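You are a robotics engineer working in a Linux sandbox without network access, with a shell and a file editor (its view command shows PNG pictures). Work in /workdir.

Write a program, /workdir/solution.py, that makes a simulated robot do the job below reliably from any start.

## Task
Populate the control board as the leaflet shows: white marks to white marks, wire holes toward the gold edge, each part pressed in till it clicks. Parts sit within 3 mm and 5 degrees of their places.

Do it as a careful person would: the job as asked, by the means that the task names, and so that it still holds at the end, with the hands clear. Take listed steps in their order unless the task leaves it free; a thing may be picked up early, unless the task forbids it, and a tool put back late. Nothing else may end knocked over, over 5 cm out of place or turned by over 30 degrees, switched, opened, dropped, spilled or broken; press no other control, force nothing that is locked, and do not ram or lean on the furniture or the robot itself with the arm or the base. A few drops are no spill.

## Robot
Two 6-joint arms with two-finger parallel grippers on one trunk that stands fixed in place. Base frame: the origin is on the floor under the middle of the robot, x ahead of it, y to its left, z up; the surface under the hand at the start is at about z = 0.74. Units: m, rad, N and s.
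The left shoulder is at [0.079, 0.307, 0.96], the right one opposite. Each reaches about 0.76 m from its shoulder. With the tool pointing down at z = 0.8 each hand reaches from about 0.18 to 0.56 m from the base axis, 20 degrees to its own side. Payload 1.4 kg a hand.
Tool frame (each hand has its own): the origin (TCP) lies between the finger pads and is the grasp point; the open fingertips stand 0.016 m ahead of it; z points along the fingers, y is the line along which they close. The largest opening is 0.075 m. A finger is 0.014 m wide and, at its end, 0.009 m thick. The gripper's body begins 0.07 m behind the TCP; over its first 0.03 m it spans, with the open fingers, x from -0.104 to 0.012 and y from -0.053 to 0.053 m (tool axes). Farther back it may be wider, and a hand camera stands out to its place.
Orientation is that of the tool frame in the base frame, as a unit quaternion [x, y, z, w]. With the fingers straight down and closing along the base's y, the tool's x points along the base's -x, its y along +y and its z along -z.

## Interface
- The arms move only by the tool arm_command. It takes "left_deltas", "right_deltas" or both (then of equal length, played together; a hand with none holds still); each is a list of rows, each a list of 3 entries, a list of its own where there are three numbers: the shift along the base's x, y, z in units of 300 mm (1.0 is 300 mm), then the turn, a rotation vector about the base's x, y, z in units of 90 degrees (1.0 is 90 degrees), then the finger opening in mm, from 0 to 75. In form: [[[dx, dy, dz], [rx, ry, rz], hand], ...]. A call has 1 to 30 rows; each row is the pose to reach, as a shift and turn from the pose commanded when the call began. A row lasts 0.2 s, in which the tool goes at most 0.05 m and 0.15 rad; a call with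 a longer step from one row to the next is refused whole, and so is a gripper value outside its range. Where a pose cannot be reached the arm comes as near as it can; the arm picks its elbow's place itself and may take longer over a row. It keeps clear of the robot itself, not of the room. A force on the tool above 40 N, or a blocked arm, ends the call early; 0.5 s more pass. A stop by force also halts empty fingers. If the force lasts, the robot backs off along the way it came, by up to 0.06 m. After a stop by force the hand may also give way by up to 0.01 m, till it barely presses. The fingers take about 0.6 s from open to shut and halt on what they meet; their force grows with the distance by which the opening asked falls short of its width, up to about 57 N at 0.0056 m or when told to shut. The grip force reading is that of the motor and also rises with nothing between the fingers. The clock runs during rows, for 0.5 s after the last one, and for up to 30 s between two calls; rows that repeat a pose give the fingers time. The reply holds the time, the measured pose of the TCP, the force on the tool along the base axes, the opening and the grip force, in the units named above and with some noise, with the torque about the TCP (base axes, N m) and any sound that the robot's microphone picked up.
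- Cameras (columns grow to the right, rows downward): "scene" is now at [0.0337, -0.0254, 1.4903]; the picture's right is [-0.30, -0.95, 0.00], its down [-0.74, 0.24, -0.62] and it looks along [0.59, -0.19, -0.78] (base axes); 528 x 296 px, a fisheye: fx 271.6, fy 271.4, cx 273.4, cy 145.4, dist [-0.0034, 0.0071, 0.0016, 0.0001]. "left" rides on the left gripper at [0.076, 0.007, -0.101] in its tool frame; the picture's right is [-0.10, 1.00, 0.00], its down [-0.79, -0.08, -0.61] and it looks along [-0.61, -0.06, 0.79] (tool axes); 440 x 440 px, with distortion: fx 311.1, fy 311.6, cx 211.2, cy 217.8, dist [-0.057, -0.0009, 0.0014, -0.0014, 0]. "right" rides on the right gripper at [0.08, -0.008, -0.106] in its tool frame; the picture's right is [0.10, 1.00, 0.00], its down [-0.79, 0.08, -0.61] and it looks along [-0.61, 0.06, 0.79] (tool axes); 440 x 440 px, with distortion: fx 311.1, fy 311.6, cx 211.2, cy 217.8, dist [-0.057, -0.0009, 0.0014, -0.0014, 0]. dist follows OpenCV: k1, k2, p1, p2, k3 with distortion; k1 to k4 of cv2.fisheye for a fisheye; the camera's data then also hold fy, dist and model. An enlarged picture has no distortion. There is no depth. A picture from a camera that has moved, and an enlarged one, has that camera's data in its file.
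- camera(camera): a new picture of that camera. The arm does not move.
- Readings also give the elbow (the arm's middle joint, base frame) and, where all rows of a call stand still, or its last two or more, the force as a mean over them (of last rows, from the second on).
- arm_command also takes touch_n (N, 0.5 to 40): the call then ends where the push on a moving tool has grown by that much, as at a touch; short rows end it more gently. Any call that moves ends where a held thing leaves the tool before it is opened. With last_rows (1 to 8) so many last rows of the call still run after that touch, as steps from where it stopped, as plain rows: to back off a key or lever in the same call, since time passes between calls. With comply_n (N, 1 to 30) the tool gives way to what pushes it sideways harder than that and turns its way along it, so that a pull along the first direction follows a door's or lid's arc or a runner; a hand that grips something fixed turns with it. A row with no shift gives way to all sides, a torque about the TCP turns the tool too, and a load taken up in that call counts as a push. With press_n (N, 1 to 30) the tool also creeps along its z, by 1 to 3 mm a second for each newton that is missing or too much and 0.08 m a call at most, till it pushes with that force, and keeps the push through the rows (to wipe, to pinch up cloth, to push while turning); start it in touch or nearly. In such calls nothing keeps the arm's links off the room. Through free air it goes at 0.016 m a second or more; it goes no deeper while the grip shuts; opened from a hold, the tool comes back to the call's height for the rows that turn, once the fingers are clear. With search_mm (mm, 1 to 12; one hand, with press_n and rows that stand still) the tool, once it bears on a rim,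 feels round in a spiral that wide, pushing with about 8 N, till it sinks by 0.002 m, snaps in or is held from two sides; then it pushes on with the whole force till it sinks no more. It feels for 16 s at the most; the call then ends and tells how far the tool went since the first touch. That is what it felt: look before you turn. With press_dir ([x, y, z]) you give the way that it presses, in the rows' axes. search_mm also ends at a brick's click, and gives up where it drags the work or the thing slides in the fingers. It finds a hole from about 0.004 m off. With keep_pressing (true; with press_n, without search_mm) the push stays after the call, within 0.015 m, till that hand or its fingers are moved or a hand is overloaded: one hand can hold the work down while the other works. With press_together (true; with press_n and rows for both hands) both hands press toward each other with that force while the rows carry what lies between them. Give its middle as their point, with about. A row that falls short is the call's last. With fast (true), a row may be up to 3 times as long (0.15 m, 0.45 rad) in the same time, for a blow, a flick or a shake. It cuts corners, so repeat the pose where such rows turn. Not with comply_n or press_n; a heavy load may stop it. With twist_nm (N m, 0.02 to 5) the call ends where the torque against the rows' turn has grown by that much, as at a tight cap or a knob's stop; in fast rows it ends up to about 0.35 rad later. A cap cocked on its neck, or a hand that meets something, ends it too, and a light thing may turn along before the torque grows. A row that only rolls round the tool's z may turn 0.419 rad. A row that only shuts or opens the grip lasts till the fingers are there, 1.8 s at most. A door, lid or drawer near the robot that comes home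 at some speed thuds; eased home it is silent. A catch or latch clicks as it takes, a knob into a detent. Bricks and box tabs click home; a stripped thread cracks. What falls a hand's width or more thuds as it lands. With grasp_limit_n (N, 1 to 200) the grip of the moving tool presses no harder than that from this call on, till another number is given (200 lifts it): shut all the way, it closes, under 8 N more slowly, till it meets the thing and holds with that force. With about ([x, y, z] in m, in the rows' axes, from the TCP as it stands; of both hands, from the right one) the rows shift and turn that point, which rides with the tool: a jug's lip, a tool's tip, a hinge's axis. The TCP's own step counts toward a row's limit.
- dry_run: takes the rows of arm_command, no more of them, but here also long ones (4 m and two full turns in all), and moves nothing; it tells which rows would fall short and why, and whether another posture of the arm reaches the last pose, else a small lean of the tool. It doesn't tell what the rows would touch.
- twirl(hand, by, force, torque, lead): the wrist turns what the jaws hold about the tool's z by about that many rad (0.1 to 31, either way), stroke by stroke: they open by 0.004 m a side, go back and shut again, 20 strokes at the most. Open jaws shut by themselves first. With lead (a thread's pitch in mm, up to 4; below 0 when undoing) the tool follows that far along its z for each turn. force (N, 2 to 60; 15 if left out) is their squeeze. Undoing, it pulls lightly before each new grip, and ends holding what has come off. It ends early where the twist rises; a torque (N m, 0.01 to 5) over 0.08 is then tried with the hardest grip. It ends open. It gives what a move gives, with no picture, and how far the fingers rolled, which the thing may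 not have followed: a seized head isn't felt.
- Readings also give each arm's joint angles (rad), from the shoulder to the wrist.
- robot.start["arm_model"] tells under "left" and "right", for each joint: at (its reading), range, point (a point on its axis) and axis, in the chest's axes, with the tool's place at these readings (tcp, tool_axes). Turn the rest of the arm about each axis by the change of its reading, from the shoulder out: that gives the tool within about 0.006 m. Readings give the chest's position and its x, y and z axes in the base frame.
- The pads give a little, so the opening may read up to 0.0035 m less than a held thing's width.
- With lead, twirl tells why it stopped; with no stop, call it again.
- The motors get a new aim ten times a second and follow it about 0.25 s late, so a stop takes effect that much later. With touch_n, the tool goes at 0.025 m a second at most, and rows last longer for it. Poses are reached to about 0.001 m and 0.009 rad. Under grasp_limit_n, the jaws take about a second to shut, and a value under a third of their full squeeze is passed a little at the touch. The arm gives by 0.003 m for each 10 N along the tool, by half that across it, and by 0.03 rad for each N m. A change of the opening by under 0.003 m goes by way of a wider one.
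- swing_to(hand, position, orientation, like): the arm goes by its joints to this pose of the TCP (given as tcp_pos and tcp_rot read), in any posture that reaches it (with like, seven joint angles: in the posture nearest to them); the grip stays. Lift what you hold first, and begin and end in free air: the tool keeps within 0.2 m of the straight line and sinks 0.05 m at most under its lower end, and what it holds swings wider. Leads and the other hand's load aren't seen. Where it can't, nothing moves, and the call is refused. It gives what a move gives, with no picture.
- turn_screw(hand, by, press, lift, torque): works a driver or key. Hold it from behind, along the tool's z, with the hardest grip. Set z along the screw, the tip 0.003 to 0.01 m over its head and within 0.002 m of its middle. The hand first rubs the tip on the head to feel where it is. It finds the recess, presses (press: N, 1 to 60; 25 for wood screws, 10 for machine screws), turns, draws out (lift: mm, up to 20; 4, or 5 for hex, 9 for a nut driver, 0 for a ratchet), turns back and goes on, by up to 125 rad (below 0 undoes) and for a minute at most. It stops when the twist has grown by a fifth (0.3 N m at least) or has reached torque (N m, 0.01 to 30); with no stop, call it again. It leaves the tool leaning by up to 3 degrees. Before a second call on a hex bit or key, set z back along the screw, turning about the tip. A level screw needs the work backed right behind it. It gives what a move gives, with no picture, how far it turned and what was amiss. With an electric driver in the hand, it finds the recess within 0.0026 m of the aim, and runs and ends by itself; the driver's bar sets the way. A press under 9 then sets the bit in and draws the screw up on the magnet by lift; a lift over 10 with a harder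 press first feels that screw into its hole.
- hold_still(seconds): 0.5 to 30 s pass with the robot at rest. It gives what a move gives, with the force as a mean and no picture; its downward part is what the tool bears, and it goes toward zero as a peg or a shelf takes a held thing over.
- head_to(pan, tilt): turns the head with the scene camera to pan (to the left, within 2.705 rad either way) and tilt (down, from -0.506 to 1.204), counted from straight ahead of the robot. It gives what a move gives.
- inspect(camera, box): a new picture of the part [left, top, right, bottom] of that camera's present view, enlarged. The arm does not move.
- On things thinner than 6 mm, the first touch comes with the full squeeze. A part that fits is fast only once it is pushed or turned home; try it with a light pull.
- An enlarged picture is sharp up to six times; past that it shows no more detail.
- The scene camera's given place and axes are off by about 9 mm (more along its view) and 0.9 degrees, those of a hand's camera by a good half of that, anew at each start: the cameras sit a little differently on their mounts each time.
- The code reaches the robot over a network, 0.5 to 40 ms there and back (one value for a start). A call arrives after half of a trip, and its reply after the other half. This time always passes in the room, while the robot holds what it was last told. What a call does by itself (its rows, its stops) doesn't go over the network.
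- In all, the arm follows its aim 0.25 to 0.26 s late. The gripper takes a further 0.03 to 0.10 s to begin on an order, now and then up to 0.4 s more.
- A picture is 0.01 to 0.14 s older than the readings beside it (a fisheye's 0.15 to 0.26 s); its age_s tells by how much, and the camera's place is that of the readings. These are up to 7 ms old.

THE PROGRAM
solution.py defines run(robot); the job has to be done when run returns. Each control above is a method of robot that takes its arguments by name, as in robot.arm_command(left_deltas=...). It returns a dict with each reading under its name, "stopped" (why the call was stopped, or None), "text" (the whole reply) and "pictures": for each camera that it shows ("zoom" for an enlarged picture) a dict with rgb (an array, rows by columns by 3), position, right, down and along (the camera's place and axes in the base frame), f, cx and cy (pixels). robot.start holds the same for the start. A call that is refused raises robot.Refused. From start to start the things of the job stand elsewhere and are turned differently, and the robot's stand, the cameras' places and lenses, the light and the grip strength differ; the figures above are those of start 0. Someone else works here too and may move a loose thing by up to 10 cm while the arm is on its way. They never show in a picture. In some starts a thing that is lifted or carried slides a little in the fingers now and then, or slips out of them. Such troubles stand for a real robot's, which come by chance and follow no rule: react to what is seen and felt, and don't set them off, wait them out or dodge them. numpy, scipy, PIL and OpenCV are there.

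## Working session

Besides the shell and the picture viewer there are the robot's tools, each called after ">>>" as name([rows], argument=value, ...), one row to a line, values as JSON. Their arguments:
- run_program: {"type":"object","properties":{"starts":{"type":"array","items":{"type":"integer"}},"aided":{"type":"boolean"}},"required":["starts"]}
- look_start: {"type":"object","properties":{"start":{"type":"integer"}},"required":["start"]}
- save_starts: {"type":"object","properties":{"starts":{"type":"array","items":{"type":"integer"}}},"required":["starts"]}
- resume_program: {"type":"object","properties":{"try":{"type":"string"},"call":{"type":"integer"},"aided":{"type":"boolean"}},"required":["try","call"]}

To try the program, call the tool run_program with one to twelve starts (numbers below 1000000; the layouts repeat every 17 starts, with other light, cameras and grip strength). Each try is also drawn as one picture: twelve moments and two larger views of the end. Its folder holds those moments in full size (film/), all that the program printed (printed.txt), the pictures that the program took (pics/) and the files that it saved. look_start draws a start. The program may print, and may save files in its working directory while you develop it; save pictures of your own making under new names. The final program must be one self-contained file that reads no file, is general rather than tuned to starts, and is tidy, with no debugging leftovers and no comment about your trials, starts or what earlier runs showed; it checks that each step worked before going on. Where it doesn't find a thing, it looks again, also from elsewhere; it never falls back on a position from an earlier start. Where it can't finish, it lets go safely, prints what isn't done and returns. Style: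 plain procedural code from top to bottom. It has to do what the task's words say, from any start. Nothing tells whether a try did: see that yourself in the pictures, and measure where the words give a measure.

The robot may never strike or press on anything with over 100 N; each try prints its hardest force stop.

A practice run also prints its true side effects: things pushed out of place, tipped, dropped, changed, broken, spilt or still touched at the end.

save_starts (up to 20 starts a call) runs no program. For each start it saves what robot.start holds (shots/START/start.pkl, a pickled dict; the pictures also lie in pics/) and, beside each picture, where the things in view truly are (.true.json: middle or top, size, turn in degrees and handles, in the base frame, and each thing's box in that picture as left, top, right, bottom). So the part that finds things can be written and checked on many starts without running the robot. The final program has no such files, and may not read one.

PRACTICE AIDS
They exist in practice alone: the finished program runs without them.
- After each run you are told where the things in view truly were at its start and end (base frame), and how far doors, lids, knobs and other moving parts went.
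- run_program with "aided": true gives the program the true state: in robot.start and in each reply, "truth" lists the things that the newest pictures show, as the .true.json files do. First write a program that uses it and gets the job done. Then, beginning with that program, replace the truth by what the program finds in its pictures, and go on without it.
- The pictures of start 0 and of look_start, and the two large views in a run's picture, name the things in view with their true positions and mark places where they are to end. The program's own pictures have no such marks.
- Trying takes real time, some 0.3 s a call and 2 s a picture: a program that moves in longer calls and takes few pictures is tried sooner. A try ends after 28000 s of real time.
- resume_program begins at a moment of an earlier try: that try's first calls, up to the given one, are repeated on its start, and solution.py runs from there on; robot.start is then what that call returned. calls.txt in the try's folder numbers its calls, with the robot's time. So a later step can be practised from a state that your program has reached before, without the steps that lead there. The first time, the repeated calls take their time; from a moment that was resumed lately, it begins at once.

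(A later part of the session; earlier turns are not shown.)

>>> run_program(starts=[99,106,107,108,109,110,111,112,113,114,115,116])

```text
start 99: the program ran to its end; ended at 621 s after 310 calls; force stops 0; side effects: none; picture: runs/042_start99/film.png
truly, at the start (base frame, m): long chip middle [0.42, 0.341, 0.745], turned 2.0 degrees; short chip middle [0.436, 0.121, 0.745], turned 116.0 degrees; round blue capacitor middle [0.43, -0.31, 0.767], turned -144.0 degrees; round blue capacitor middle [0.43, -0.36, 0.767], turned -144.0 degrees; round blue capacitor middle [0.43, -0.41, 0.767], turned -144.0 degrees; black plug-in relay middle [0.29, 0.194, 0.755], turned 44.0 degrees; orange plug-in relay middle [0.322, 0.099, 0.755], turned 109.0 degrees; orange plug-in relay middle [0.407, 0.249, 0.755], turned 54.0 degrees; black plug-in relay middle [0.276, -0.01, 0.755], turned 81.0 degrees; red plug-in fuse middle [0.516, -0.249, 0.743], turned -53.0 degrees; yellow plug-in fuse middle [0.614, -0.08, 0.743], turned 148.0 degrees; purple plug-in fuse middle [0.564, -0.436, 0.743], turned 24.0 degrees; green terminal plug middle [0.472, -0.275, 0.751], turned -91.0 degrees; grey terminal plug middle [0.552, -0.086, 0.751], turned 42.0 degrees; white spacer middle [0.267, 0.097, 0.754], turned 105.0 degrees; white spacer middle [0.434, -0.248, 0.754], turned 126.0 degrees
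truly, at the end (base frame, m): long chip middle [0.39, -0.012, 0.761], turned -90.0 degrees; short chip middle [0.39, -0.102, 0.761], turned -90.0 degrees; round blue capacitor middle [0.43, -0.31, 0.767], turned -144.0 degrees; round blue capacitor middle [0.429, 0.165, 0.749], turned -90.0 degrees; round blue capacitor middle [0.338, 0.007, 0.766], turned -90.0 degrees; black plug-in relay middle [0.29, 0.194, 0.755], turned 44.0 degrees; orange plug-in relay middle [0.322, 0.099, 0.755], turned 109.0 degrees; orange plug-in relay middle [0.407, 0.249, 0.755], turned 54.0 degrees; black plug-in relay middle [0.276, -0.01, 0.755], turned 81.0 degrees; red plug-in fuse middle [0.516, -0.249, 0.743], turned -53.0 degrees; yellow plug-in fuse middle [0.614, -0.08, 0.743], turned 148.0 degrees; green terminal plug middle [0.472, -0.275, 0.751], turned -91.0 degrees; grey terminal plug middle [0.552, -0.086, 0.751], turned 42.0 degrees; white spacer middle [0.434, -0.248, 0.754], turned 126.0 degrees; display module middle [0.298, 0.283, 0.745], turned -103.0 degrees
FAILED capacitor
Not done: the capacitor is not seated at C2.
Not done: the capacitor is not seated at C3.
Not done: the black relay is not seated at K1.
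Not done: the orange relay is not seated at K2.
Not done: the orange relay is not seated at K3.
Not done: the black relay is not seated at K4.
Not done: the red fuse is not seated at 10 A.
Not done: the yellow fuse is not seated at 20 A.
Not done: the purple fuse is not seated at 3 A.
Not done: the grey plug is not seated at J4.
Not done: the green plug is not seated at J6.
Not done: the spacer is not seated at left pin.
Not done: the spacer is not seated at right pin.
Not done: the display is not seated at right pin.

start 106: the program ran to its end; ended at 1119 s after 667 calls; force stops 0; side effects: none; picture: runs/042_start106/film.png
truly, at the start (base frame, m): long chip middle [0.454, 0.29, 0.745], turned -99.0 degrees; short chip middle [0.51, 0.374, 0.745], turned -44.0 degrees; round blue capacitor middle [0.48, -0.16, 0.767], turned -144.0 degrees; round blue capacitor middle [0.48, -0.21, 0.767], turned -144.0 degrees; round blue capacitor middle [0.48, -0.26, 0.767], turned -144.0 degrees; black plug-in relay middle [0.41, 0.396, 0.755], turned -144.0 degrees; orange plug-in relay middle [0.506, 0.279, 0.755], turned 39.0 degrees; orange plug-in relay middle [0.345, 0.255, 0.755], turned 27.0 degrees; red plug-in fuse middle [0.494, -0.355, 0.743], turned 98.0 degrees; yellow plug-in fuse middle [0.432, -0.123, 0.743], turned 109.0 degrees; green terminal plug middle [0.315, -0.002, 0.751], turned 147.0 degrees; grey terminal plug middle [0.322, -0.331, 0.751], turned -139.0 degrees; white spacer middle [0.549, -0.114, 0.754], turned -162.0 degrees; white spacer middle [0.397, 0.315, 0.754], turned -115.0 degrees; display module middle [0.624, 0.164, 0.745], turned -125.0 degrees; control board middle [0.44, 0.07, 0.763], turned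 -90.0 degrees
truly, at the end (base frame, m): short chip middle [0.44, 0.048, 0.761], turned -90.0 degrees; round blue capacitor middle [0.388, 0.029, 0.767], turned -90.0 degrees; round blue capacitor middle [0.388, 0.094, 0.767], turned -90.0 degrees; round blue capacitor middle [0.388, 0.157, 0.767], turned -90.0 degrees; black plug-in relay middle [0.498, 0.17, 0.772], turned 90.0 degrees; orange plug-in relay middle [0.498, 0.078, 0.772], turned -90.0 degrees; orange plug-in relay middle [0.498, 0.124, 0.772], turned -90.0 degrees; black plug-in relay middle [0.498, 0.032, 0.772], turned -90.0 degrees; purple plug-in fuse middle [0.374, -0.029, 0.767], turned 90.0 degrees; green terminal plug middle [0.506, -0.026, 0.768], turned -90.0 degrees; grey terminal plug middle [0.466, -0.026, 0.768], turned -89.0 degrees; white spacer middle [0.44, 0.096, 0.77], turned -112.0 degrees; white spacer middle [0.44, 0.18, 0.77], turned -101.0 degrees; display module middle [0.44, 0.138, 0.783], turned -90.0 degrees

start 107: the program ran to its end; ended at 1562 s after 792 calls; force stops 0; side effects: none; picture: runs/042_start107/film.png
truly, at the start (base frame, m): long chip middle [0.33, 0.318, 0.745], turned 79.0 degrees; short chip middle [0.283, 0.283, 0.745], turned 129.0 degrees; round blue capacitor middle [0.43, -0.16, 0.767], turned -144.0 degrees; round blue capacitor middle [0.43, -0.21, 0.767], turned -144.0 degrees; round blue capacitor middle [0.43, -0.26, 0.767], turned -144.0 degrees; black plug-in relay middle [0.454, 0.253, 0.755], turned -150.0 degrees; orange plug-in relay middle [0.472, 0.337, 0.755], turned -127.0 degrees; orange plug-in relay middle [0.377, 0.262, 0.755], turned -46.0 degrees; black plug-in relay middle [0.426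, 0.392, 0.755], turned -100.0 degrees; red plug-in fuse middle [0.617, -0.197, 0.743], turned -46.0 degrees; yellow plug-in fuse middle [0.299, -0.314, 0.743], turned -37.0 degrees; purple plug-in fuse middle [0.257, -0.175, 0.743], turned -25.0 degrees; green terminal plug middle [0.263, -0.108, 0.751], turned -25.0 degrees; grey terminal plug middle [0.566, -0.075, 0.751], turned 31.0 degrees; white spacer middle [0.378, -0.133, 0.754], turned 135.0 degrees; white spacer middle [0.522, -0.11, 0.754], turned 118.0 degrees
truly, at the end (base frame, m): long chip middle [0.39, 0.138, 0.763], turned -89.0 degrees; short chip middle [0.39, 0.048, 0.762], turned -90.0 degrees; round blue capacitor middle [0.338, 0.03, 0.767], turned -90.0 degrees; round blue capacitor middle [0.338, 0.094, 0.767], turned -90.0 degrees; round blue capacitor middle [0.338, 0.158, 0.767], turned -90.0 degrees; black plug-in relay middle [0.448, 0.032, 0.772], turned 90.0 degrees; orange plug-in relay middle [0.448, 0.124, 0.772], turned -90.0 degrees; orange plug-in relay middle [0.448, 0.078, 0.772], turned -90.0 degrees; black plug-in relay middle [0.448, 0.169, 0.772], turned -90.0 degrees; red plug-in fuse middle [0.378, -0.029, 0.767], turned 90.0 degrees; yellow plug-in fuse middle [0.363, 0.017, 0.758], turned -42.0 degrees; purple plug-in fuse middle [0.257, -0.175, 0.743], turned -25.0 degrees; green terminal plug middle [0.263, -0.108, 0.751], turned -25.0 degrees; grey terminal plug middle [0.566, -0.075, 0.751], turned 31.0 degrees; white spacer middle [0.522, -0.11, 0.754], turned 118.0 degrees; display module middle [0.568, 0.126, 0.745], turned 44.0 degrees
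FAILED yellow fuse
Not done: the yellow fuse is not seated at 20 A.
Not done: the purple fuse is not seated at 3 A.
Not done: the grey plug is not seated at J4.
Not done: the green plug is not seated at J6.
Not done: the spacer is not seated at left pin.
Not done: the spacer is not seated at right pin.
Not done: the display is not seated at right pin.
s_to(hand, rows[first:first + 25]), comply_n=30, **options)
  File "solution.py", line 2103, in call
    if t - T0 > LIMIT: raise RuntimeError("dev time limit")
                       ^^^^^^^^^^^^^^^^^^^^^^^^^^^^^^^^^^^^
RuntimeError: dev time limit

start 108: the program ran to its end; ended at 1210 s after 689 calls; force stops 0; side effects: none; picture: runs/042_start108/film.png
truly, at the start (base frame, m): long chip middle [0.429, 0.459, 0.745], turned -145.0 degrees; short chip middle [0.261, 0.429, 0.745], turned -34.0 degrees; round blue capacitor middle [0.38, -0.11, 0.767], turned -144.0 degrees; round blue capacitor middle [0.38, -0.16, 0.767], turned -144.0 degrees; round blue capacitor middle [0.38, -0.21, 0.767], turned -144.0 degrees; black plug-in relay middle [0.244, 0.322, 0.755], turned -75.0 degrees; orange plug-in relay middle [0.537, 0.507, 0.755], turned 77.0 degrees; orange plug-in relay middle [0.639, 0.35, 0.755], turned -122.0 degrees; black plug-in relay middle [0.545, 0.227, 0.755], turned 7.0 degrees; red plug-in fuse middle [0.223, -0.067, 0.743], turned -165.0 degrees; yellow plug-in fuse middle [0.205, 0.006, 0.743], turned 100.0 degrees; purple plug-in fuse middle [0.247, -0.202, 0.743], turned -61.0 degrees; green terminal plug middle [0.536, -0.001, 0.751], turned -86.0 degrees; grey terminal plug middle [0.218, -0.246, 0.751], turned -81.0 degrees; white spacer middle [0.392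, -0.065, 0.754], turned -77.0 degrees; white spacer middle [0.421, -0.251, 0.754], turned 81.0 degrees
truly, at the end (base frame, m): short chip middle [0.34, 0.098, 0.761], turned -90.0 degrees; round blue capacitor middle [0.288, 0.207, 0.767], turned -90.0 degrees; round blue capacitor middle [0.288, 0.079, 0.767], turned -90.0 degrees; round blue capacitor middle [0.288, 0.143, 0.767], turned -90.0 degrees; black plug-in relay middle [0.398, 0.082, 0.772], turned -90.0 degrees; orange plug-in relay middle [0.398, 0.174, 0.772], turned 90.0 degrees; orange plug-in relay middle [0.398, 0.128, 0.772], turned -91.0 degrees; black plug-in relay middle [0.397, 0.22, 0.772], turned -90.0 degrees; yellow plug-in fuse middle [0.301, 0.021, 0.767], turned 90.0 degrees; purple plug-in fuse middle [0.274, 0.021, 0.767], turned 90.0 degrees; green terminal plug middle [0.406, 0.024, 0.768], turned -90.0 degrees; grey terminal plug middle [0.366, 0.024, 0.768], turned -90.0 degrees; white spacer middle [0.34, 0.23, 0.77], turned 132.0 degrees; white spacer middle [0.34, 0.146, 0.77], turned 171.0 degrees; display module middle [0.34, 0.188, 0.783], turned 90.0 degrees

start 109: the program ran to its end; ended at 1325 s after 772 calls; force stops 0; side effects: none; picture: runs/042_start109/film.png
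truly, at the start (base frame, m): long chip middle [0.458, 0.326, 0.745], turned -180.0 degrees; short chip middle [0.536, 0.28, 0.745], turned 95.0 degrees; round blue capacitor middle [0.48, -0.26, 0.767], turned -144.0 degrees; round blue capacitor middle [0.48, -0.31, 0.767], turned -144.0 degrees; round blue capacitor middle [0.48, -0.36, 0.767], turned -144.0 degrees; orange plug-in relay middle [0.323, 0.016, 0.755], turned -62.0 degrees; orange plug-in relay middle [0.634, -0.124, 0.755], turned 95.0 degrees; black plug-in relay middle [0.392, 0.227, 0.755], turned -178.0 degrees; red plug-in fuse middle [0.626, -0.223, 0.743], turned 78.0 degrees; yellow plug-in fuse middle [0.429, -0.23, 0.743], turned 110.0 degrees; purple plug-in fuse middle [0.574, -0.1, 0.743], turned 107.0 degrees; green terminal plug middle [0.576, -0.337, 0.751], turned -158.0 degrees; grey terminal plug middle [0.594, -0.151, 0.751], turned -14.0 degrees; white spacer middle [0.625, -0.311, 0.754], turned -178.0 degrees; white spacer middle [0.588, -0.189, 0.754], turned 123.0 degrees; display module middle [0.601, 0.038, 0.745], turned -68.0 degrees
truly, at the end (base frame, m): long chip middle [0.44, 0.039, 0.761], turned -90.0 degrees; short chip middle [0.44, -0.052, 0.762], turned -90.0 degrees; round blue capacitor middle [0.388, 0.058, 0.767], turned -90.0 degrees; round blue capacitor middle [0.388, -0.07, 0.767], turned -90.0 degrees; round blue capacitor middle [0.388, -0.006, 0.767], turned -90.0 degrees; black plug-in relay middle [0.497, -0.068, 0.772], turned 90.0 degrees; orange plug-in relay middle [0.497, 0.025, 0.772], turned -89.0 degrees; orange plug-in relay middle [0.497, -0.021, 0.772], turned 90.0 degrees; black plug-in relay middle [0.498, 0.07, 0.772],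 turned 89.0 degrees; red plug-in fuse middle [0.428, -0.129, 0.767], turned -90.0 degrees; purple plug-in fuse middle [0.374, -0.129, 0.767], turned 90.0 degrees; green terminal plug middle [0.506, -0.126, 0.768], turned -90.0 degrees; grey terminal plug middle [0.466, -0.125, 0.767], turned -90.0 degrees; white spacer middle [0.44, -0.004, 0.77], turned -132.0 degrees; white spacer middle [0.44, 0.08, 0.77], turned 168.0 degrees; display module middle [0.44, 0.038, 0.783], turned -90.0 degrees

start 110: the program ran to its end; ended at 1291 s after 769 calls; force stops 0; side effects: none; picture: runs/042_start110/film.png
truly, at the start (base frame, m): long chip middle [0.654, 0.113, 0.745], turned -1.0 degrees; short chip middle [0.401, 0.349, 0.745], turned 88.0 degrees; round blue capacitor middle [0.53, -0.11, 0.767], turned -144.0 degrees; round blue capacitor middle [0.53, -0.16, 0.767], turned -144.0 degrees; round blue capacitor middle [0.53, -0.21, 0.767], turned -144.0 degrees; black plug-in relay middle [0.416, 0.42, 0.755], turned -152.0 degrees; orange plug-in relay middle [0.465, 0.459, 0.755], turned -168.0 degrees; black plug-in relay middle [0.518, 0.357, 0.755], turned -164.0 degrees; red plug-in fuse middle [0.585, -0.111, 0.743], turned -161.0 degrees; purple plug-in fuse middle [0.628, 0.056, 0.743], turned 1.0 degrees; green terminal plug middle [0.474, -0.214, 0.751], turned 150.0 degrees; grey terminal plug middle [0.493, -0.269, 0.751], turned -15.0 degrees; white spacer middle [0.551, -0.062, 0.754], turned 116.0 degrees; white spacer middle [0.373, -0.055, 0.754], turned -143.0 degrees; display module middle [0.549, 0.415, 0.745], turned -168.0 degrees; control board middle [0.49, 0.12, 0.763], turned -90.0 degrees
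truly, at the end (base frame, m): long chip middle [0.49, 0.189, 0.762], turned -90.0 degrees; short chip middle [0.49, 0.098, 0.762], turned -90.0 degrees; round blue capacitor middle [0.438, 0.209, 0.767], turned -90.0 degrees; round blue capacitor middle [0.438, 0.145, 0.768], turned -90.0 degrees; round blue capacitor middle [0.438, 0.08, 0.767], turned -90.0 degrees; black plug-in relay middle [0.547, 0.22, 0.772], turned -90.0 degrees; orange plug-in relay middle [0.548, 0.128, 0.772], turned 90.0 degrees; orange plug-in relay middle [0.548, 0.174, 0.772], turned -89.0 degrees; black plug-in relay middle [0.547, 0.082, 0.772], turned -90.0 degrees; purple plug-in fuse middle [0.424, 0.021, 0.767], turned 90.0 degrees; green terminal plug middle [0.556, 0.025, 0.768], turned -90.0 degrees; white spacer middle [0.49, 0.147, 0.77], turned 56.0 degrees; white spacer middle [0.49, 0.231, 0.77], turned 82.0 degrees; display module middle [0.49, 0.189, 0.783], turned 90.0 degrees

start 111: the program ran to its end; ended at 1338 s after 735 calls; force stops 0; side effects: none; picture: runs/042_start111/film.png
truly, at the start (base frame, m): long chip middle [0.387, 0.157, 0.745], turned -21.0 degrees; short chip middle [0.399, 0.252, 0.745], turned -105.0 degrees; round blue capacitor middle [0.53, -0.26, 0.767], turned -144.0 degrees; round blue capacitor middle [0.53, -0.31, 0.767], turned -144.0 degrees; round blue capacitor middle [0.53, -0.36, 0.767], turned -144.0 degrees; black plug-in relay middle [0.665, 0.052, 0.755], turned -22.0 degrees; orange plug-in relay middle [0.545, 0.346, 0.755], turned 144.0 degrees; orange plug-in relay middle [0.542, 0.191, 0.755], turned 106.0 degrees; black plug-in relay middle [0.457, 0.236, 0.755], turned 93.0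 degrees; red plug-in fuse middle [0.49, -0.23, 0.743], turned 45.0 degrees; yellow plug-in fuse middle [0.451, -0.291, 0.745], turned 123.0 degrees; purple plug-in fuse middle [0.419, -0.431, 0.743], turned 126.0 degrees; green terminal plug middle [0.378, -0.204, 0.751], turned -161.0 degrees; grey terminal plug middle [0.623, -0.195, 0.751], turned 74.0 degrees; white spacer middle [0.517, 0.149, 0.754], turned 65.0 degrees; display module middle [0.628, 0.245, 0.745], turned -84.0 degrees
truly, at the end (base frame, m): long chip middle [0.49, 0.033, 0.764], turned -90.0 degrees; short chip middle [0.49, -0.057, 0.764], turned -90.0 degrees; round blue capacitor middle [0.438, -0.075, 0.77], turned -90.0 degrees; round blue capacitor middle [0.438, -0.011, 0.769], turned -90.0 degrees; round blue capacitor middle [0.438, 0.053, 0.767], turned -90.0 degrees; black plug-in relay middle [0.547, -0.072, 0.775], turned -90.0 degrees; orange plug-in relay middle [0.547, 0.019, 0.773], turned 90.0 degrees; orange plug-in relay middle [0.547, -0.026, 0.774], turned 90.0 degrees; black plug-in relay middle [0.547, 0.065, 0.773], turned 91.0 degrees; red plug-in fuse middle [0.42, -0.462, 0.743], turned 4.0 degrees; purple plug-in fuse middle [0.419, -0.431, 0.743], turned 126.0 degrees; green terminal plug middle [0.378, -0.204, 0.751], turned -161.0 degrees; white spacer middle [0.582, 0.154, 0.754], turned -53.0 degrees; white spacer middle [0.517, 0.149, 0.754], turned 65.0 degrees; display module middle [0.628, 0.245, 0.745], turned -84.0 degrees
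FAILED red fuse
Not done: the red fuse is not seated at 10 A.
Not done: the yellow fuse is not seated at 20 A.
Not done: the purple fuse is not seated at 3 A.
Not done: the grey plug is not seated at J4.
Not done: the green plug is not seated at J6.
Not done: the spacer is not seated at left pin.
Not done: the spacer is not seated at right pin.
Not done: the display is not seated at right pin.

start 112: the program ran to its end; ended at 1053 s after 644 calls; force stops 0; side effects: none; picture: runs/042_start112/film.png
truly, at the start (base frame, m): long chip middle [0.42, 0.369, 0.745], turned 167.0 degrees; short chip middle [0.358, 0.446, 0.745], turned -83.0 degrees; round blue capacitor middle [0.48, -0.16, 0.767], turned -144.0 degrees; round blue capacitor middle [0.48, -0.21, 0.767], turned -144.0 degrees; round blue capacitor middle [0.48, -0.26, 0.767], turned -144.0 degrees; black plug-in relay middle [0.543, 0.367, 0.755], turned 35.0 degrees; orange plug-in relay middle [0.32, 0.144, 0.755], turned 29.0 degrees; orange plug-in relay middle [0.574, 0.068, 0.755], turned -37.0 degrees; black plug-in relay middle [0.46, 0.311, 0.755], turned 154.0 degrees; red plug-in fuse middle [0.338, -0.246, 0.743], turned 157.0 degrees; yellow plug-in fuse middle [0.544, -0.166, 0.743], turned 15.0 degrees; purple plug-in fuse middle [0.559, -0.299, 0.743], turned -167.0 degrees; green terminal plug middle [0.343, -0.317, 0.751], turned 101.0 degrees; grey terminal plug middle [0.648, -0.077, 0.751], turned -85.0 degrees; white spacer middle [0.553, -0.086, 0.754], turned -7.0 degrees; display module middle [0.575, 0.214, 0.745], turned 61.0 degrees
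truly, at the end (base frame, m): short chip middle [0.44, 0.048, 0.762], turned -90.0 degrees; round blue capacitor middle [0.388, 0.094, 0.767], turned -90.0 degrees; round blue capacitor middle [0.388, 0.03, 0.767], turned -90.0 degrees; round blue capacitor middle [0.388, 0.158, 0.767], turned -90.0 degrees; black plug-in relay middle [0.497, 0.033, 0.772], turned 90.0 degrees; orange plug-in relay middle [0.498, 0.125, 0.772], turned -90.0 degrees; orange plug-in relay middle [0.498, 0.079, 0.772], turned -91.0 degrees; black plug-in relay middle [0.497, 0.171, 0.772], turned 90.0 degrees; red plug-in fuse middle [0.428, -0.028, 0.767], turned 90.0 degrees; yellow plug-in fuse middle [0.401, -0.028, 0.767], turned 90.0 degrees; purple plug-in fuse middle [0.374, -0.028, 0.767], turned 90.0 degrees; green terminal plug middle [0.506, -0.026, 0.768], turned -90.0 degrees; grey terminal plug middle [0.466, -0.025, 0.767], turned -90.0 degrees; white spacer middle [0.44, 0.18, 0.77], turned -52.0 degrees; white spacer middle [0.44, 0.096, 0.77], turned -5.0 degrees; display module middle [0.44, 0.138, 0.783], turned -90.0 degrees

start 113: the program ran to its end; ended at 1088 s after 641 calls; force stops 0; side effects: none; picture: runs/042_start113/film.png
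truly, at the start (base frame, m): long chip middle [0.268, 0.201, 0.745], turned 104.0 degrees; short chip middle [0.28, 0.27, 0.745], turned -79.0 degrees; round blue capacitor middle [0.38, -0.21, 0.767], turned -144.0 degrees; round blue capacitor middle [0.38, -0.26, 0.767], turned -144.0 degrees; round blue capacitor middle [0.38, -0.31, 0.767], turned -144.0 degrees; black plug-in relay middle [0.344, 0.378, 0.755], turned -21.0 degrees; orange plug-in relay middle [0.318, 0.432, 0.755], turned -5.0 degrees; orange plug-in relay middle [0.574, 0.266, 0.755], turned -5.0 degrees; black plug-in relay middle [0.338, 0.299, 0.755], turned 179.0 degrees; red plug-in fuse middle [0.437, -0.364, 0.743], turned -27.0 degrees; purple plug-in fuse middle [0.537, -0.075, 0.743], turned 175.0 degrees; green terminal plug middle [0.228, -0.171, 0.751], turned -165.0 degrees; grey terminal plug middle [0.53, -0.241, 0.751], turned -9.0 degrees; white spacer middle [0.547, 0.076, 0.754], turned -113.0 degrees; white spacer middle [0.383, 0.216, 0.754], turned -28.0 degrees; display module middle [0.512, 0.278, 0.745], turned 91.0 degrees
truly, at the end (base frame, m): long chip middle [0.34, 0.087, 0.762], turned -90.0 degrees; short chip middle [0.34, -0.002, 0.762], turned -90.0 degrees; round blue capacitor middle [0.288, 0.107, 0.767], turned -90.0 degrees; round blue capacitor middle [0.288, -0.02, 0.766], turned -90.0 degrees; round blue capacitor middle [0.288, 0.043, 0.767], turned -90.0 degrees; black plug-in relay middle [0.398, -0.018, 0.772], turned -90.0 degrees; orange plug-in relay middle [0.398, 0.074, 0.772], turned -90.0 degrees; orange plug-in relay middle [0.398, 0.028, 0.772], turned -90.0 degrees; black plug-in relay middle [0.397, 0.12, 0.772], turned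 90.0 degrees; green terminal plug middle [0.406, -0.076, 0.768], turned -90.0 degrees; grey terminal plug middle [0.366, -0.076, 0.767], turned -90.0 degrees; white spacer middle [0.34, 0.046, 0.77], turned -69.0 degrees; white spacer middle [0.34, 0.13, 0.77], turned -161.0 degrees; display module middle [0.34, 0.088, 0.783], turned 90.0 degrees

start 114: the program ran to its end; ended at 1038 s after 635 calls; force stops 0; side effects: none; picture: runs/042_start114/film.png
truly, at the start (base frame, m): long chip middle [0.517, 0.082, 0.745], turned 54.0 degrees; short chip middle [0.425, 0.175, 0.745], turned -149.0 degrees; round blue capacitor middle [0.38, -0.31, 0.767], turned -144.0 degrees; round blue capacitor middle [0.38, -0.36, 0.767], turned -144.0 degrees; round blue capacitor middle [0.38, -0.41, 0.767], turned -144.0 degrees; black plug-in relay middle [0.445, 0.331, 0.755], turned 88.0 degrees; orange plug-in relay middle [0.42, 0.248, 0.755], turned 68.0 degrees; black plug-in relay middle [0.354, 0.209, 0.755], turned 95.0 degrees; yellow plug-in fuse middle [0.398, -0.256, 0.743], turned -45.0 degrees; purple plug-in fuse middle [0.267, -0.469, 0.743], turned 83.0 degrees; green terminal plug middle [0.478, -0.432, 0.751], turned 119.0 degrees; grey terminal plug middle [0.22, -0.439, 0.751], turned -163.0 degrees; white spacer middle [0.461, -0.27, 0.754], turned 90.0 degrees; white spacer middle [0.482, -0.202, 0.754], turned -92.0 degrees; display module middle [0.262, 0.098, 0.745], turned 8.0 degrees; control board middle [0.34, -0.08, 0.763], turned -90.0 degrees
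truly, at the end (base frame, m): long chip middle [0.34, -0.013, 0.762], turned -90.0 degrees; short chip middle [0.34, -0.103, 0.761], turned -90.0 degrees; round blue capacitor middle [0.288, -0.12, 0.766], turned -90.0 degrees; round blue capacitor middle [0.288, -0.056, 0.767], turned -90.0 degrees; round blue capacitor middle [0.288, 0.007, 0.766], turned -90.0 degrees; black plug-in relay middle [0.398, 0.02, 0.772], turned 90.0 degrees; orange plug-in relay middle [0.398, -0.072, 0.772], turned -90.0 degrees; orange plug-in relay middle [0.398, -0.026, 0.772], turned 89.0 degrees; black plug-in relay middle [0.398, -0.119, 0.772], turned 90.0 degrees; yellow plug-in fuse middle [0.301, -0.179, 0.767], turned 90.0 degrees; green terminal plug middle [0.406, -0.176, 0.768], turned -90.0 degrees; grey terminal plug middle [0.366, -0.177, 0.767], turned -90.0 degrees; white spacer middle [0.34, 0.03, 0.77], turned -167.0 degrees; white spacer middle [0.34, -0.054, 0.77], turned 0.0 degrees; display module middle [0.34, -0.012, 0.783], turned -90.0 degrees

start 115: the program ran to its end; ended at 1208 s after 563 calls; force stops 0; side effects: none; picture: runs/042_start115/film.png
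truly, at the start (base frame, m): long chip middle [0.323, 0.312, 0.745], turned 54.0 degrees; short chip middle [0.313, 0.431, 0.745], turned 53.0 degrees; round blue capacitor middle [0.43, -0.11, 0.767], turned -144.0 degrees; round blue capacitor middle [0.43, -0.16, 0.767], turned -144.0 degrees; round blue capacitor middle [0.43, -0.21, 0.767], turned -144.0 degrees; black plug-in relay middle [0.455, 0.488, 0.755], turned 19.0 degrees; orange plug-in relay middle [0.572, 0.291, 0.755], turned -82.0 degrees; orange plug-in relay middle [0.562, 0.175, 0.755], turned 151.0 degrees; black plug-in relay middle [0.271, 0.298, 0.755], turned -73.0 degrees; red plug-in fuse middle [0.605, -0.178, 0.743], turned 22.0 degrees; yellow plug-in fuse middle [0.505, 0.144, 0.743], turned -115.0 degrees; purple plug-in fuse middle [0.588, 0.065, 0.743], turned -110.0 degrees; green terminal plug middle [0.488, -0.053, 0.751], turned -1.0 degrees; grey terminal plug middle [0.373, -0.126, 0.751], turned -108.0 degrees; white spacer middle [0.255, -0.011, 0.754], turned 147.0 degrees; display module middle [0.44, 0.367, 0.745], turned -12.0 degrees
truly, at the end (base frame, m): long chip middle [0.39, 0.187, 0.762], turned -91.0 degrees; short chip middle [0.39, 0.098, 0.762], turned -90.0 degrees; round blue capacitor middle [0.338, 0.207, 0.766], turned -90.0 degrees; round blue capacitor middle [0.338, 0.143, 0.767], turned -90.0 degrees; black plug-in relay middle [0.455, 0.488, 0.755], turned 19.0 degrees; orange plug-in relay middle [0.572, 0.291, 0.755], turned -82.0 degrees; orange plug-in relay middle [0.562, 0.175, 0.755], turned 151.0 degrees; black plug-in relay middle [0.271, 0.298, 0.755], turned -73.0 degrees; red plug-in fuse middle [0.605, -0.178, 0.743], turned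 22.0 degrees; yellow plug-in fuse middle [0.505, 0.144, 0.743], turned -115.0 degrees; green terminal plug middle [0.488, -0.053, 0.751], turned -1.0 degrees; grey terminal plug middle [0.373, -0.126, 0.751], turned -108.0 degrees; white spacer middle [0.566, 0.111, 0.754], turned -15.0 degrees; white spacer middle [0.255, -0.011, 0.754], turned 147.0 degrees; display module middle [0.44, 0.367, 0.745], turned -12.0 degrees
FAILED capacitor
Not done: the capacitor is not seated at C3.
Not done: the black relay is not seated at K1.
Not done: the orange relay is not seated at K2.
Not done: the orange relay is not seated at K3.
Not done: the black relay is not seated at K4.
Not done: the red fuse is not seated at 10 A.
Not done: the yellow fuse is not seated at 20 A.
Not done: the purple fuse is not seated at 3 A.
Not done: the grey plug is not seated at J4.
Not done: the green plug is not seated at J6.
Not done: the spacer is not seated at left pin.
Not done: the spacer is not seated at right pin.
Not done: the display is not seated at right pin.

start 116: the program ran to its end; ended at 1172 s after 705 calls; force stops 0; side effects: none; picture: runs/042_start116/film.png
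truly, at the start (base frame, m): long chip middle [0.42, 0.341, 0.745], turned 2.0 degrees; short chip middle [0.436, 0.121, 0.745], turned 116.0 degrees; round blue capacitor middle [0.43, -0.31, 0.767], turned -144.0 degrees; round blue capacitor middle [0.43, -0.36, 0.767], turned -144.0 degrees; round blue capacitor middle [0.43, -0.41, 0.767], turned -144.0 degrees; black plug-in relay middle [0.29, 0.194, 0.755], turned 44.0 degrees; orange plug-in relay middle [0.322, 0.099, 0.755], turned 109.0 degrees; orange plug-in relay middle [0.407, 0.249, 0.755], turned 54.0 degrees; black plug-in relay middle [0.276, -0.01, 0.755], turned 81.0 degrees; red plug-in fuse middle [0.516, -0.249, 0.743], turned -53.0 degrees; yellow plug-in fuse middle [0.614, -0.08, 0.743], turned 148.0 degrees; green terminal plug middle [0.472, -0.275, 0.751], turned -91.0 degrees; grey terminal plug middle [0.552, -0.086, 0.751], turned 42.0 degrees; white spacer middle [0.267, 0.097, 0.754], turned 105.0 degrees; white spacer middle [0.434, -0.248, 0.754], turned 126.0 degrees; display module middle [0.298, 0.283, 0.745], turned -103.0 degrees
truly, at the end (base frame, m): short chip middle [0.39, -0.102, 0.761], turned -90.0 degrees; round blue capacitor middle [0.338, -0.119, 0.767], turned -90.0 degrees; round blue capacitor middle [0.338, -0.056, 0.767], turned -90.0 degrees; round blue capacitor middle [0.338, 0.008, 0.767], turned -90.0 degrees; black plug-in relay middle [0.448, -0.118, 0.772], turned 89.0 degrees; orange plug-in relay middle [0.448, -0.026, 0.772], turned 90.0 degrees; orange plug-in relay middle [0.448, -0.072, 0.772], turned 90.0 degrees; black plug-in relay middle [0.448, 0.021, 0.772], turned 90.0 degrees; red plug-in fuse middle [0.378, -0.179, 0.767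], turned 90.0 degrees; yellow plug-in fuse middle [0.351, -0.178, 0.767], turned 90.0 degrees; green terminal plug middle [0.456, -0.175, 0.768], turned -90.0 degrees; grey terminal plug middle [0.416, -0.175, 0.767], turned -90.0 degrees; white spacer middle [0.39, 0.03, 0.77], turned 150.0 degrees; white spacer middle [0.39, -0.054, 0.77], turned -114.0 degrees; display module middle [0.39, -0.012, 0.783], turned 90.0 degrees
```

```bash
cd /workdir; python3 dev/sum.py 042 | cut -c1-260 | head -80; ls runs | tail -15
```

```text
042_start99 4 lonchi@62:wiggle1,thumb1 shochi@104:wiggle1,thumb1 cap@203:FAILED |  at J4.
Not done: the green plug is not seated at J6.
Not done: the spacer is not seated at left pin.
Not done: the spacer is not seated at right pin.
Not done: the display is not seated at right pin.
042_start106 17 shochi@83:wiggle2,thumb1 | 
042_start107 11 blarel@335:survey1,closer1 redfus@376:slid1,layover2 yelfus@461:noclick1,LOST1,survey2,nosight36,layover12,closer2 | **options)
  File "solution.py", line 2103, in call
    if t - T0 > LIMIT: raise RuntimeError("dev time limit")
                       ^^^^^^^^^^^^^^^^^^^^^^^^^^^^^^^^^^^^
RuntimeError: dev time limit
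042_start108 17 lonchi@61:wiggle1,thumb1 shochi@100:wiggle1,survey1,thumb1,closer1 purfus@476:survey1,drag1 | 
042_start109 17 lonchi@62:wiggle1,thumb1 shochi@119:wiggle1,thumb1 redfus@373:LOST1,stop1,survey1,layover2 yelfus@464:survey1,closer1 dis@707:survey1,closer1 | 
042_start110 17 lonchi@61:wiggle1,slid1,thumb1 shochi@109:wiggle1,thumb1 cap@157:layover2 cap@217:wiggle1 greplu@666:nosight3 | 
042_start111 10 shochi@92:noclick1,LOST1,wiggle1,survey1,entered8,closer1 redfus@466:survey9,closer8,drag6,FAILED |  at J4.
Not done: the green plug is not seated at J6.
Not done: the spacer is not seated at left pin.
Not done: the spacer is not seated at right pin.
Not done: the display is not seated at right pin.
042_start112 17 shochi@90:wiggle1,thumb1 orarel@281:slid1 | 
042_start113 17 cap@170:wiggle1,thumb1 blarel@231:survey1,closer2 | 
042_start114 17 cap@119:wiggle1,thumb1 cap@181:lowscore1 cap@220:wiggle1,thumb1 | 
042_start115 5 cap@123:wiggle1,thumb1 cap@186:noclick1,LOST1,wiggle1,survey22,thumb1,elsewhere21 cap@351:survey44,elsewhere42,FAILED |  at J4.
Not done: the green plug is not seated at J6.
Not done: the spacer is not seated at left pin.
Not done: the spacer is not seated at right pin.
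Not done: the display is not seated at right pin.
042_start116 17 shochi@81:wiggle1,thumb1 cap@225:wiggle1,thumb1 | 
041_start97
041_start98
041_start99
042_start106
042_start107
042_start108
042_start109
042_start110
042_start111
042_start112
042_start113
042_start114
042_start115
042_start116
042_start99
```

```bash
cd /workdir; wc -l src/*.py; cat src/80_run.py
```

```text
    65 src/00_head.py
    81 src/10_kin.py
   122 src/20_board.py
   141 src/22_solids.py
    81 src/24_shapes.py
    34 src/25_job.py
   133 src/26_find.py
   180 src/28_survey.py
   143 src/30_cal.py
   225 src/40_room.py
   255 src/50_plan.py
   318 src/60_pick.py
   185 src/70_seat.py
   131 src/80_run.py
  2094 total


# ---------------------------------------------------------------- the job

def prepare():
    """Find the board and all that is on the bench, and calibrate both arms; tells whether that worked."""
    for hand in SIDE:
        park(hand)
    S["base"] = find_board()
    if S["base"] is None:
        return False
    for hand in SIDE:
        S[hand]["base"] = S["base"]
    view = look_over()
    leaflet = find_leaflet(view)
    S["fixed"] += [{"name": "leaflet", "T": leaflet}] * (leaflet is not None)
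    S["fixed"] += survey(view, ["capacitor rack", "fuse rack"])
    S["loose"], S["first colours"] = survey(view, missing()), colours_of(view)
    map_heights()
    for hand in SIDE:
        if not learn_arm(hand):
            return False
        S[hand]["table"] = table_tones(call("camera", camera=hand)["pictures"][hand]["rgb"])
        park(hand)
        dbg("learnt", hand, n=len(S[hand]["views"]), fit=S[hand]["fit"] * 1e3, table=S[hand]["table"] * 100)
    S["base"] = pose(np.mean([apply(S[hand]["base"], CHEST) for hand in SIDE], 0) - CHEST)
    look_elsewhere(np.zeros(3), view["hints"])
    return True


def next_move(name, goal, failed):
    """The best way on with a part of this name: hand, part, the tool's pose, the grasp's width and a shift; or None.

    A part that has fallen comes first. One that lies in too tight a place isn't gripped, but slid out by the shift.
    """
    things = [thing for thing in S["loose"] if thing["name"] == name]
    things = [thing for thing in things if thing["fallen"]] or things
    choices = [(cost + 3.5 * sum(norm(gap(T, other) * [1, 1, 1, 30, 30, 30]) < 0.35 for other in failed), hand, T, width, thing)
               for thing in things for cost, hand, T, width in grasp_choices(thing, goal)]
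    choices.sort(key=lambda choice: choice[0])
    cost, hand, T, width, thing = next((choice for choice in choices if reachable(*choice[1:3])), [np.inf] + [None] * 4)
    for tight in things if cost > 9 else []:
        choice = drag_choice(tight, goal, min(cost - 3, 99), failed)
        if choice:
            return choice[0], tight, choice[1], 0, choice[2]
    if thing is None:
        dbg("no choice", len(choices))
        return None
    dbg("choice", hand, cost=cost, tilt=np.degrees(np.arctan2(T[2, 0], -T[2, 2])), width=width * 1e3, at=middle_of(thing) * 1e3)
    return hand, thing, T, width, None


def carry(hand, goal):
    """Seat the held part, or else set it down for a better grasp; tells whether it is seated."""
    held = S[hand]["held"]
    if kind(held["name"]) == "fuse":
        measure_grasp(hand)
        truth_check(hand, np.eye(4))
        for _ in range(4 if held["width"] == 0.019 else 0):
            angle = blade_angle(held["grasp"])
            if holds(hand) and -30 < angle < 90 and (angle > 36 or seating_pose(hand, goal) is None):
                pivot(hand, after_pivot(hand, goal)[1])
    trouble(hand, held["name"], goal)
    if holds(hand) and seating_pose(hand, goal) is not None and seat(hand, seating_pose(hand, goal)):
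        return True
    if not (holds(hand) and put_down(hand, goal)):
        dbg("LOST")
        empty(hand)
        rise(hand, 0.04)
        look_again(tool(hand)[:3, 3])
    return False


def place(name, goal):
    """Bring a part of this name to the goal, gripping it anew as often as that takes; tells whether it is seated."""
    failed, looks = [], 0
    for _ in range(14):
        move = next_move(name, goal, failed)
        if move is None:
            looks += 1
            if looks > 2:
                break
            look_again(goal[:3, 3])
            continue
        hand, thing, T, width, shift = move
        moved = approach(hand, thing, T, width)
        if moved is None:
            continue
        if shift is not None:
            failed.append(pose(middle_of(thing) + shift))
            drag(hand, moved @ T, shift)
            look_again(middle_of(thing) + shift)
        elif pick(hand, thing, T, width, moved):
            S["loose"] = [other for other in S["loose"] if other is not thing]
            if carry(hand, goal):
                return True
        else:
            failed.append(T)
            S["misses"].append(thing)
            empty(hand)
            look_again(middle_of(thing))
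        if S[hand]["held"]:
            break
    return False


def run(robot):
    set_up(robot)
    S["steps"] = list(JOB)
    try:
        ready = prepare()
        if not ready:
            print("The board could not be seen well enough to work on it.")
        while ready and S["steps"]:
            name, socket_name, position = S["steps"][0]
            goal = SOCKETS[socket_name][1] @ position
            dbg("=====", name)
            if not place(name, goal):
                break
            S["fixed"].append({"name": name, "T": goal})
            del S["steps"][0]
    except (robot.Refused, ValueError) as reason:
        print("The work had to stop:", reason)
        dbg("CRASH", traceback.format_exc().replace("\n", " | "))
    for name, socket_name, _ in S["steps"]:
        print(f"Not done: the {name} is not seated at {socket_name}.")
    if "heights" in S:
        map_heights()
        for hand in SIDE:
            empty(hand)
            park(hand)
```

```bash
cd /workdir; cut -c1-230 runs/042_start99/dbg.txt | awk '/===== cap/{c++} c>=2' | head -60; grep -n hint runs/042_start99/dbg.txt | cut -c1-200
```

```text
203 ===== capacitor
204 choice right cost=3.87 tilt=35.00 width=18.00 at=[  39.2 -281.3   11.1]
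208 seen capacitor score=0.86 shift=[ 1.8 -0.7  0.1] yaw=0
210 down miss=[ 3.2 -3.3 -2.3  2.7 -1.7  1. ] height=18.60 spare=10
212 down again miss=[-2.9 -3.5 -3.9  1.2 -0.   0.4]
213 shut gap=16.00 width=18.00
218 set down cost=5.15 at=[ 40.  232.    6.5] miss=[12.1 -8.5 -1.5  3.3  1.3  2.6]
220 layover (np.int64(0), np.int64(1), np.int64(11))
221 choice right cost=1.28 tilt=-35.00 width=18.00 at=[ 40.  240.   -6.9]
224 seen capacitor score=0.83 shift=[-0.4  9.5  1.3] yaw=0.38
227 choice left cost=1.28 tilt=-35.00 width=18.00 at=[ 39.6 249.5  -6.9]
231 seen capacitor score=0.80 shift=[-1.1 -9.9 -0.8] yaw=-0.67
234 choice right cost=1.28 tilt=-35.00 width=18.00 at=[ 38.5 239.6  -6.9]
238 seen capacitor score=0.84 shift=[ 0.5 10.   0.5] yaw=0.75
241 choice left cost=1.28 tilt=-35.00 width=18.00 at=[ 39.  249.6  -6.9]
245 seen capacitor score=0.82 shift=[ -1.1 -10.   -1.2] yaw=-0.85
248 choice right cost=1.28 tilt=-35.00 width=18.00 at=[ 37.9 239.6  -6.9]
252 seen capacitor score=0.82 shift=[ 2.2 11.2  1.9] yaw=0.79
255 choice left cost=1.28 tilt=-35.00 width=18.00 at=[ 40.2 250.8  -6.9]
259 seen capacitor score=0.81 shift=[ -1.9 -11.1  -0.8] yaw=-0.77
262 choice right cost=1.28 tilt=-35.00 width=18.00 at=[ 38.3 239.7  -6.9]
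266 seen capacitor score=0.83 shift=[ 1.3 10.7  1.7] yaw=1.06
269 choice left cost=1.28 tilt=-35.00 width=18.00 at=[ 39.6 250.4  -6.9]
273 seen capacitor score=0.82 shift=[ -1.3 -10.8  -0.9] yaw=-1.03
276 choice right cost=1.28 tilt=-35.00 width=18.00 at=[ 38.3 239.6  -6.9]
280 seen capacitor score=0.83 shift=[ 1.1 10.3  1. ] yaw=0.80
283 choice left cost=1.28 tilt=-35.00 width=18.00 at=[ 39.4 249.9  -6.9]
287 seen capacitor score=0.79 shift=[ -1.5 -10.1  -0.6] yaw=-0.84
290 choice right cost=1.28 tilt=-35.00 width=18.00 at=[ 37.9 239.8  -6.9]
294 seen capacitor score=0.82 shift=[ 1.7 10.   1.3] yaw=0.95
297 choice left cost=1.28 tilt=-35.00 width=18.00 at=[ 39.6 249.8  -6.9]
301 seen capacitor score=0.80 shift=[ -1.  -10.1  -0.6] yaw=-0.86
304 choice right cost=1.28 tilt=-35.00 width=18.00 at=[ 38.5 239.8  -6.9]
308 seen capacitor score=0.83 shift=[1.1 9.9 1.2] yaw=0.79
```

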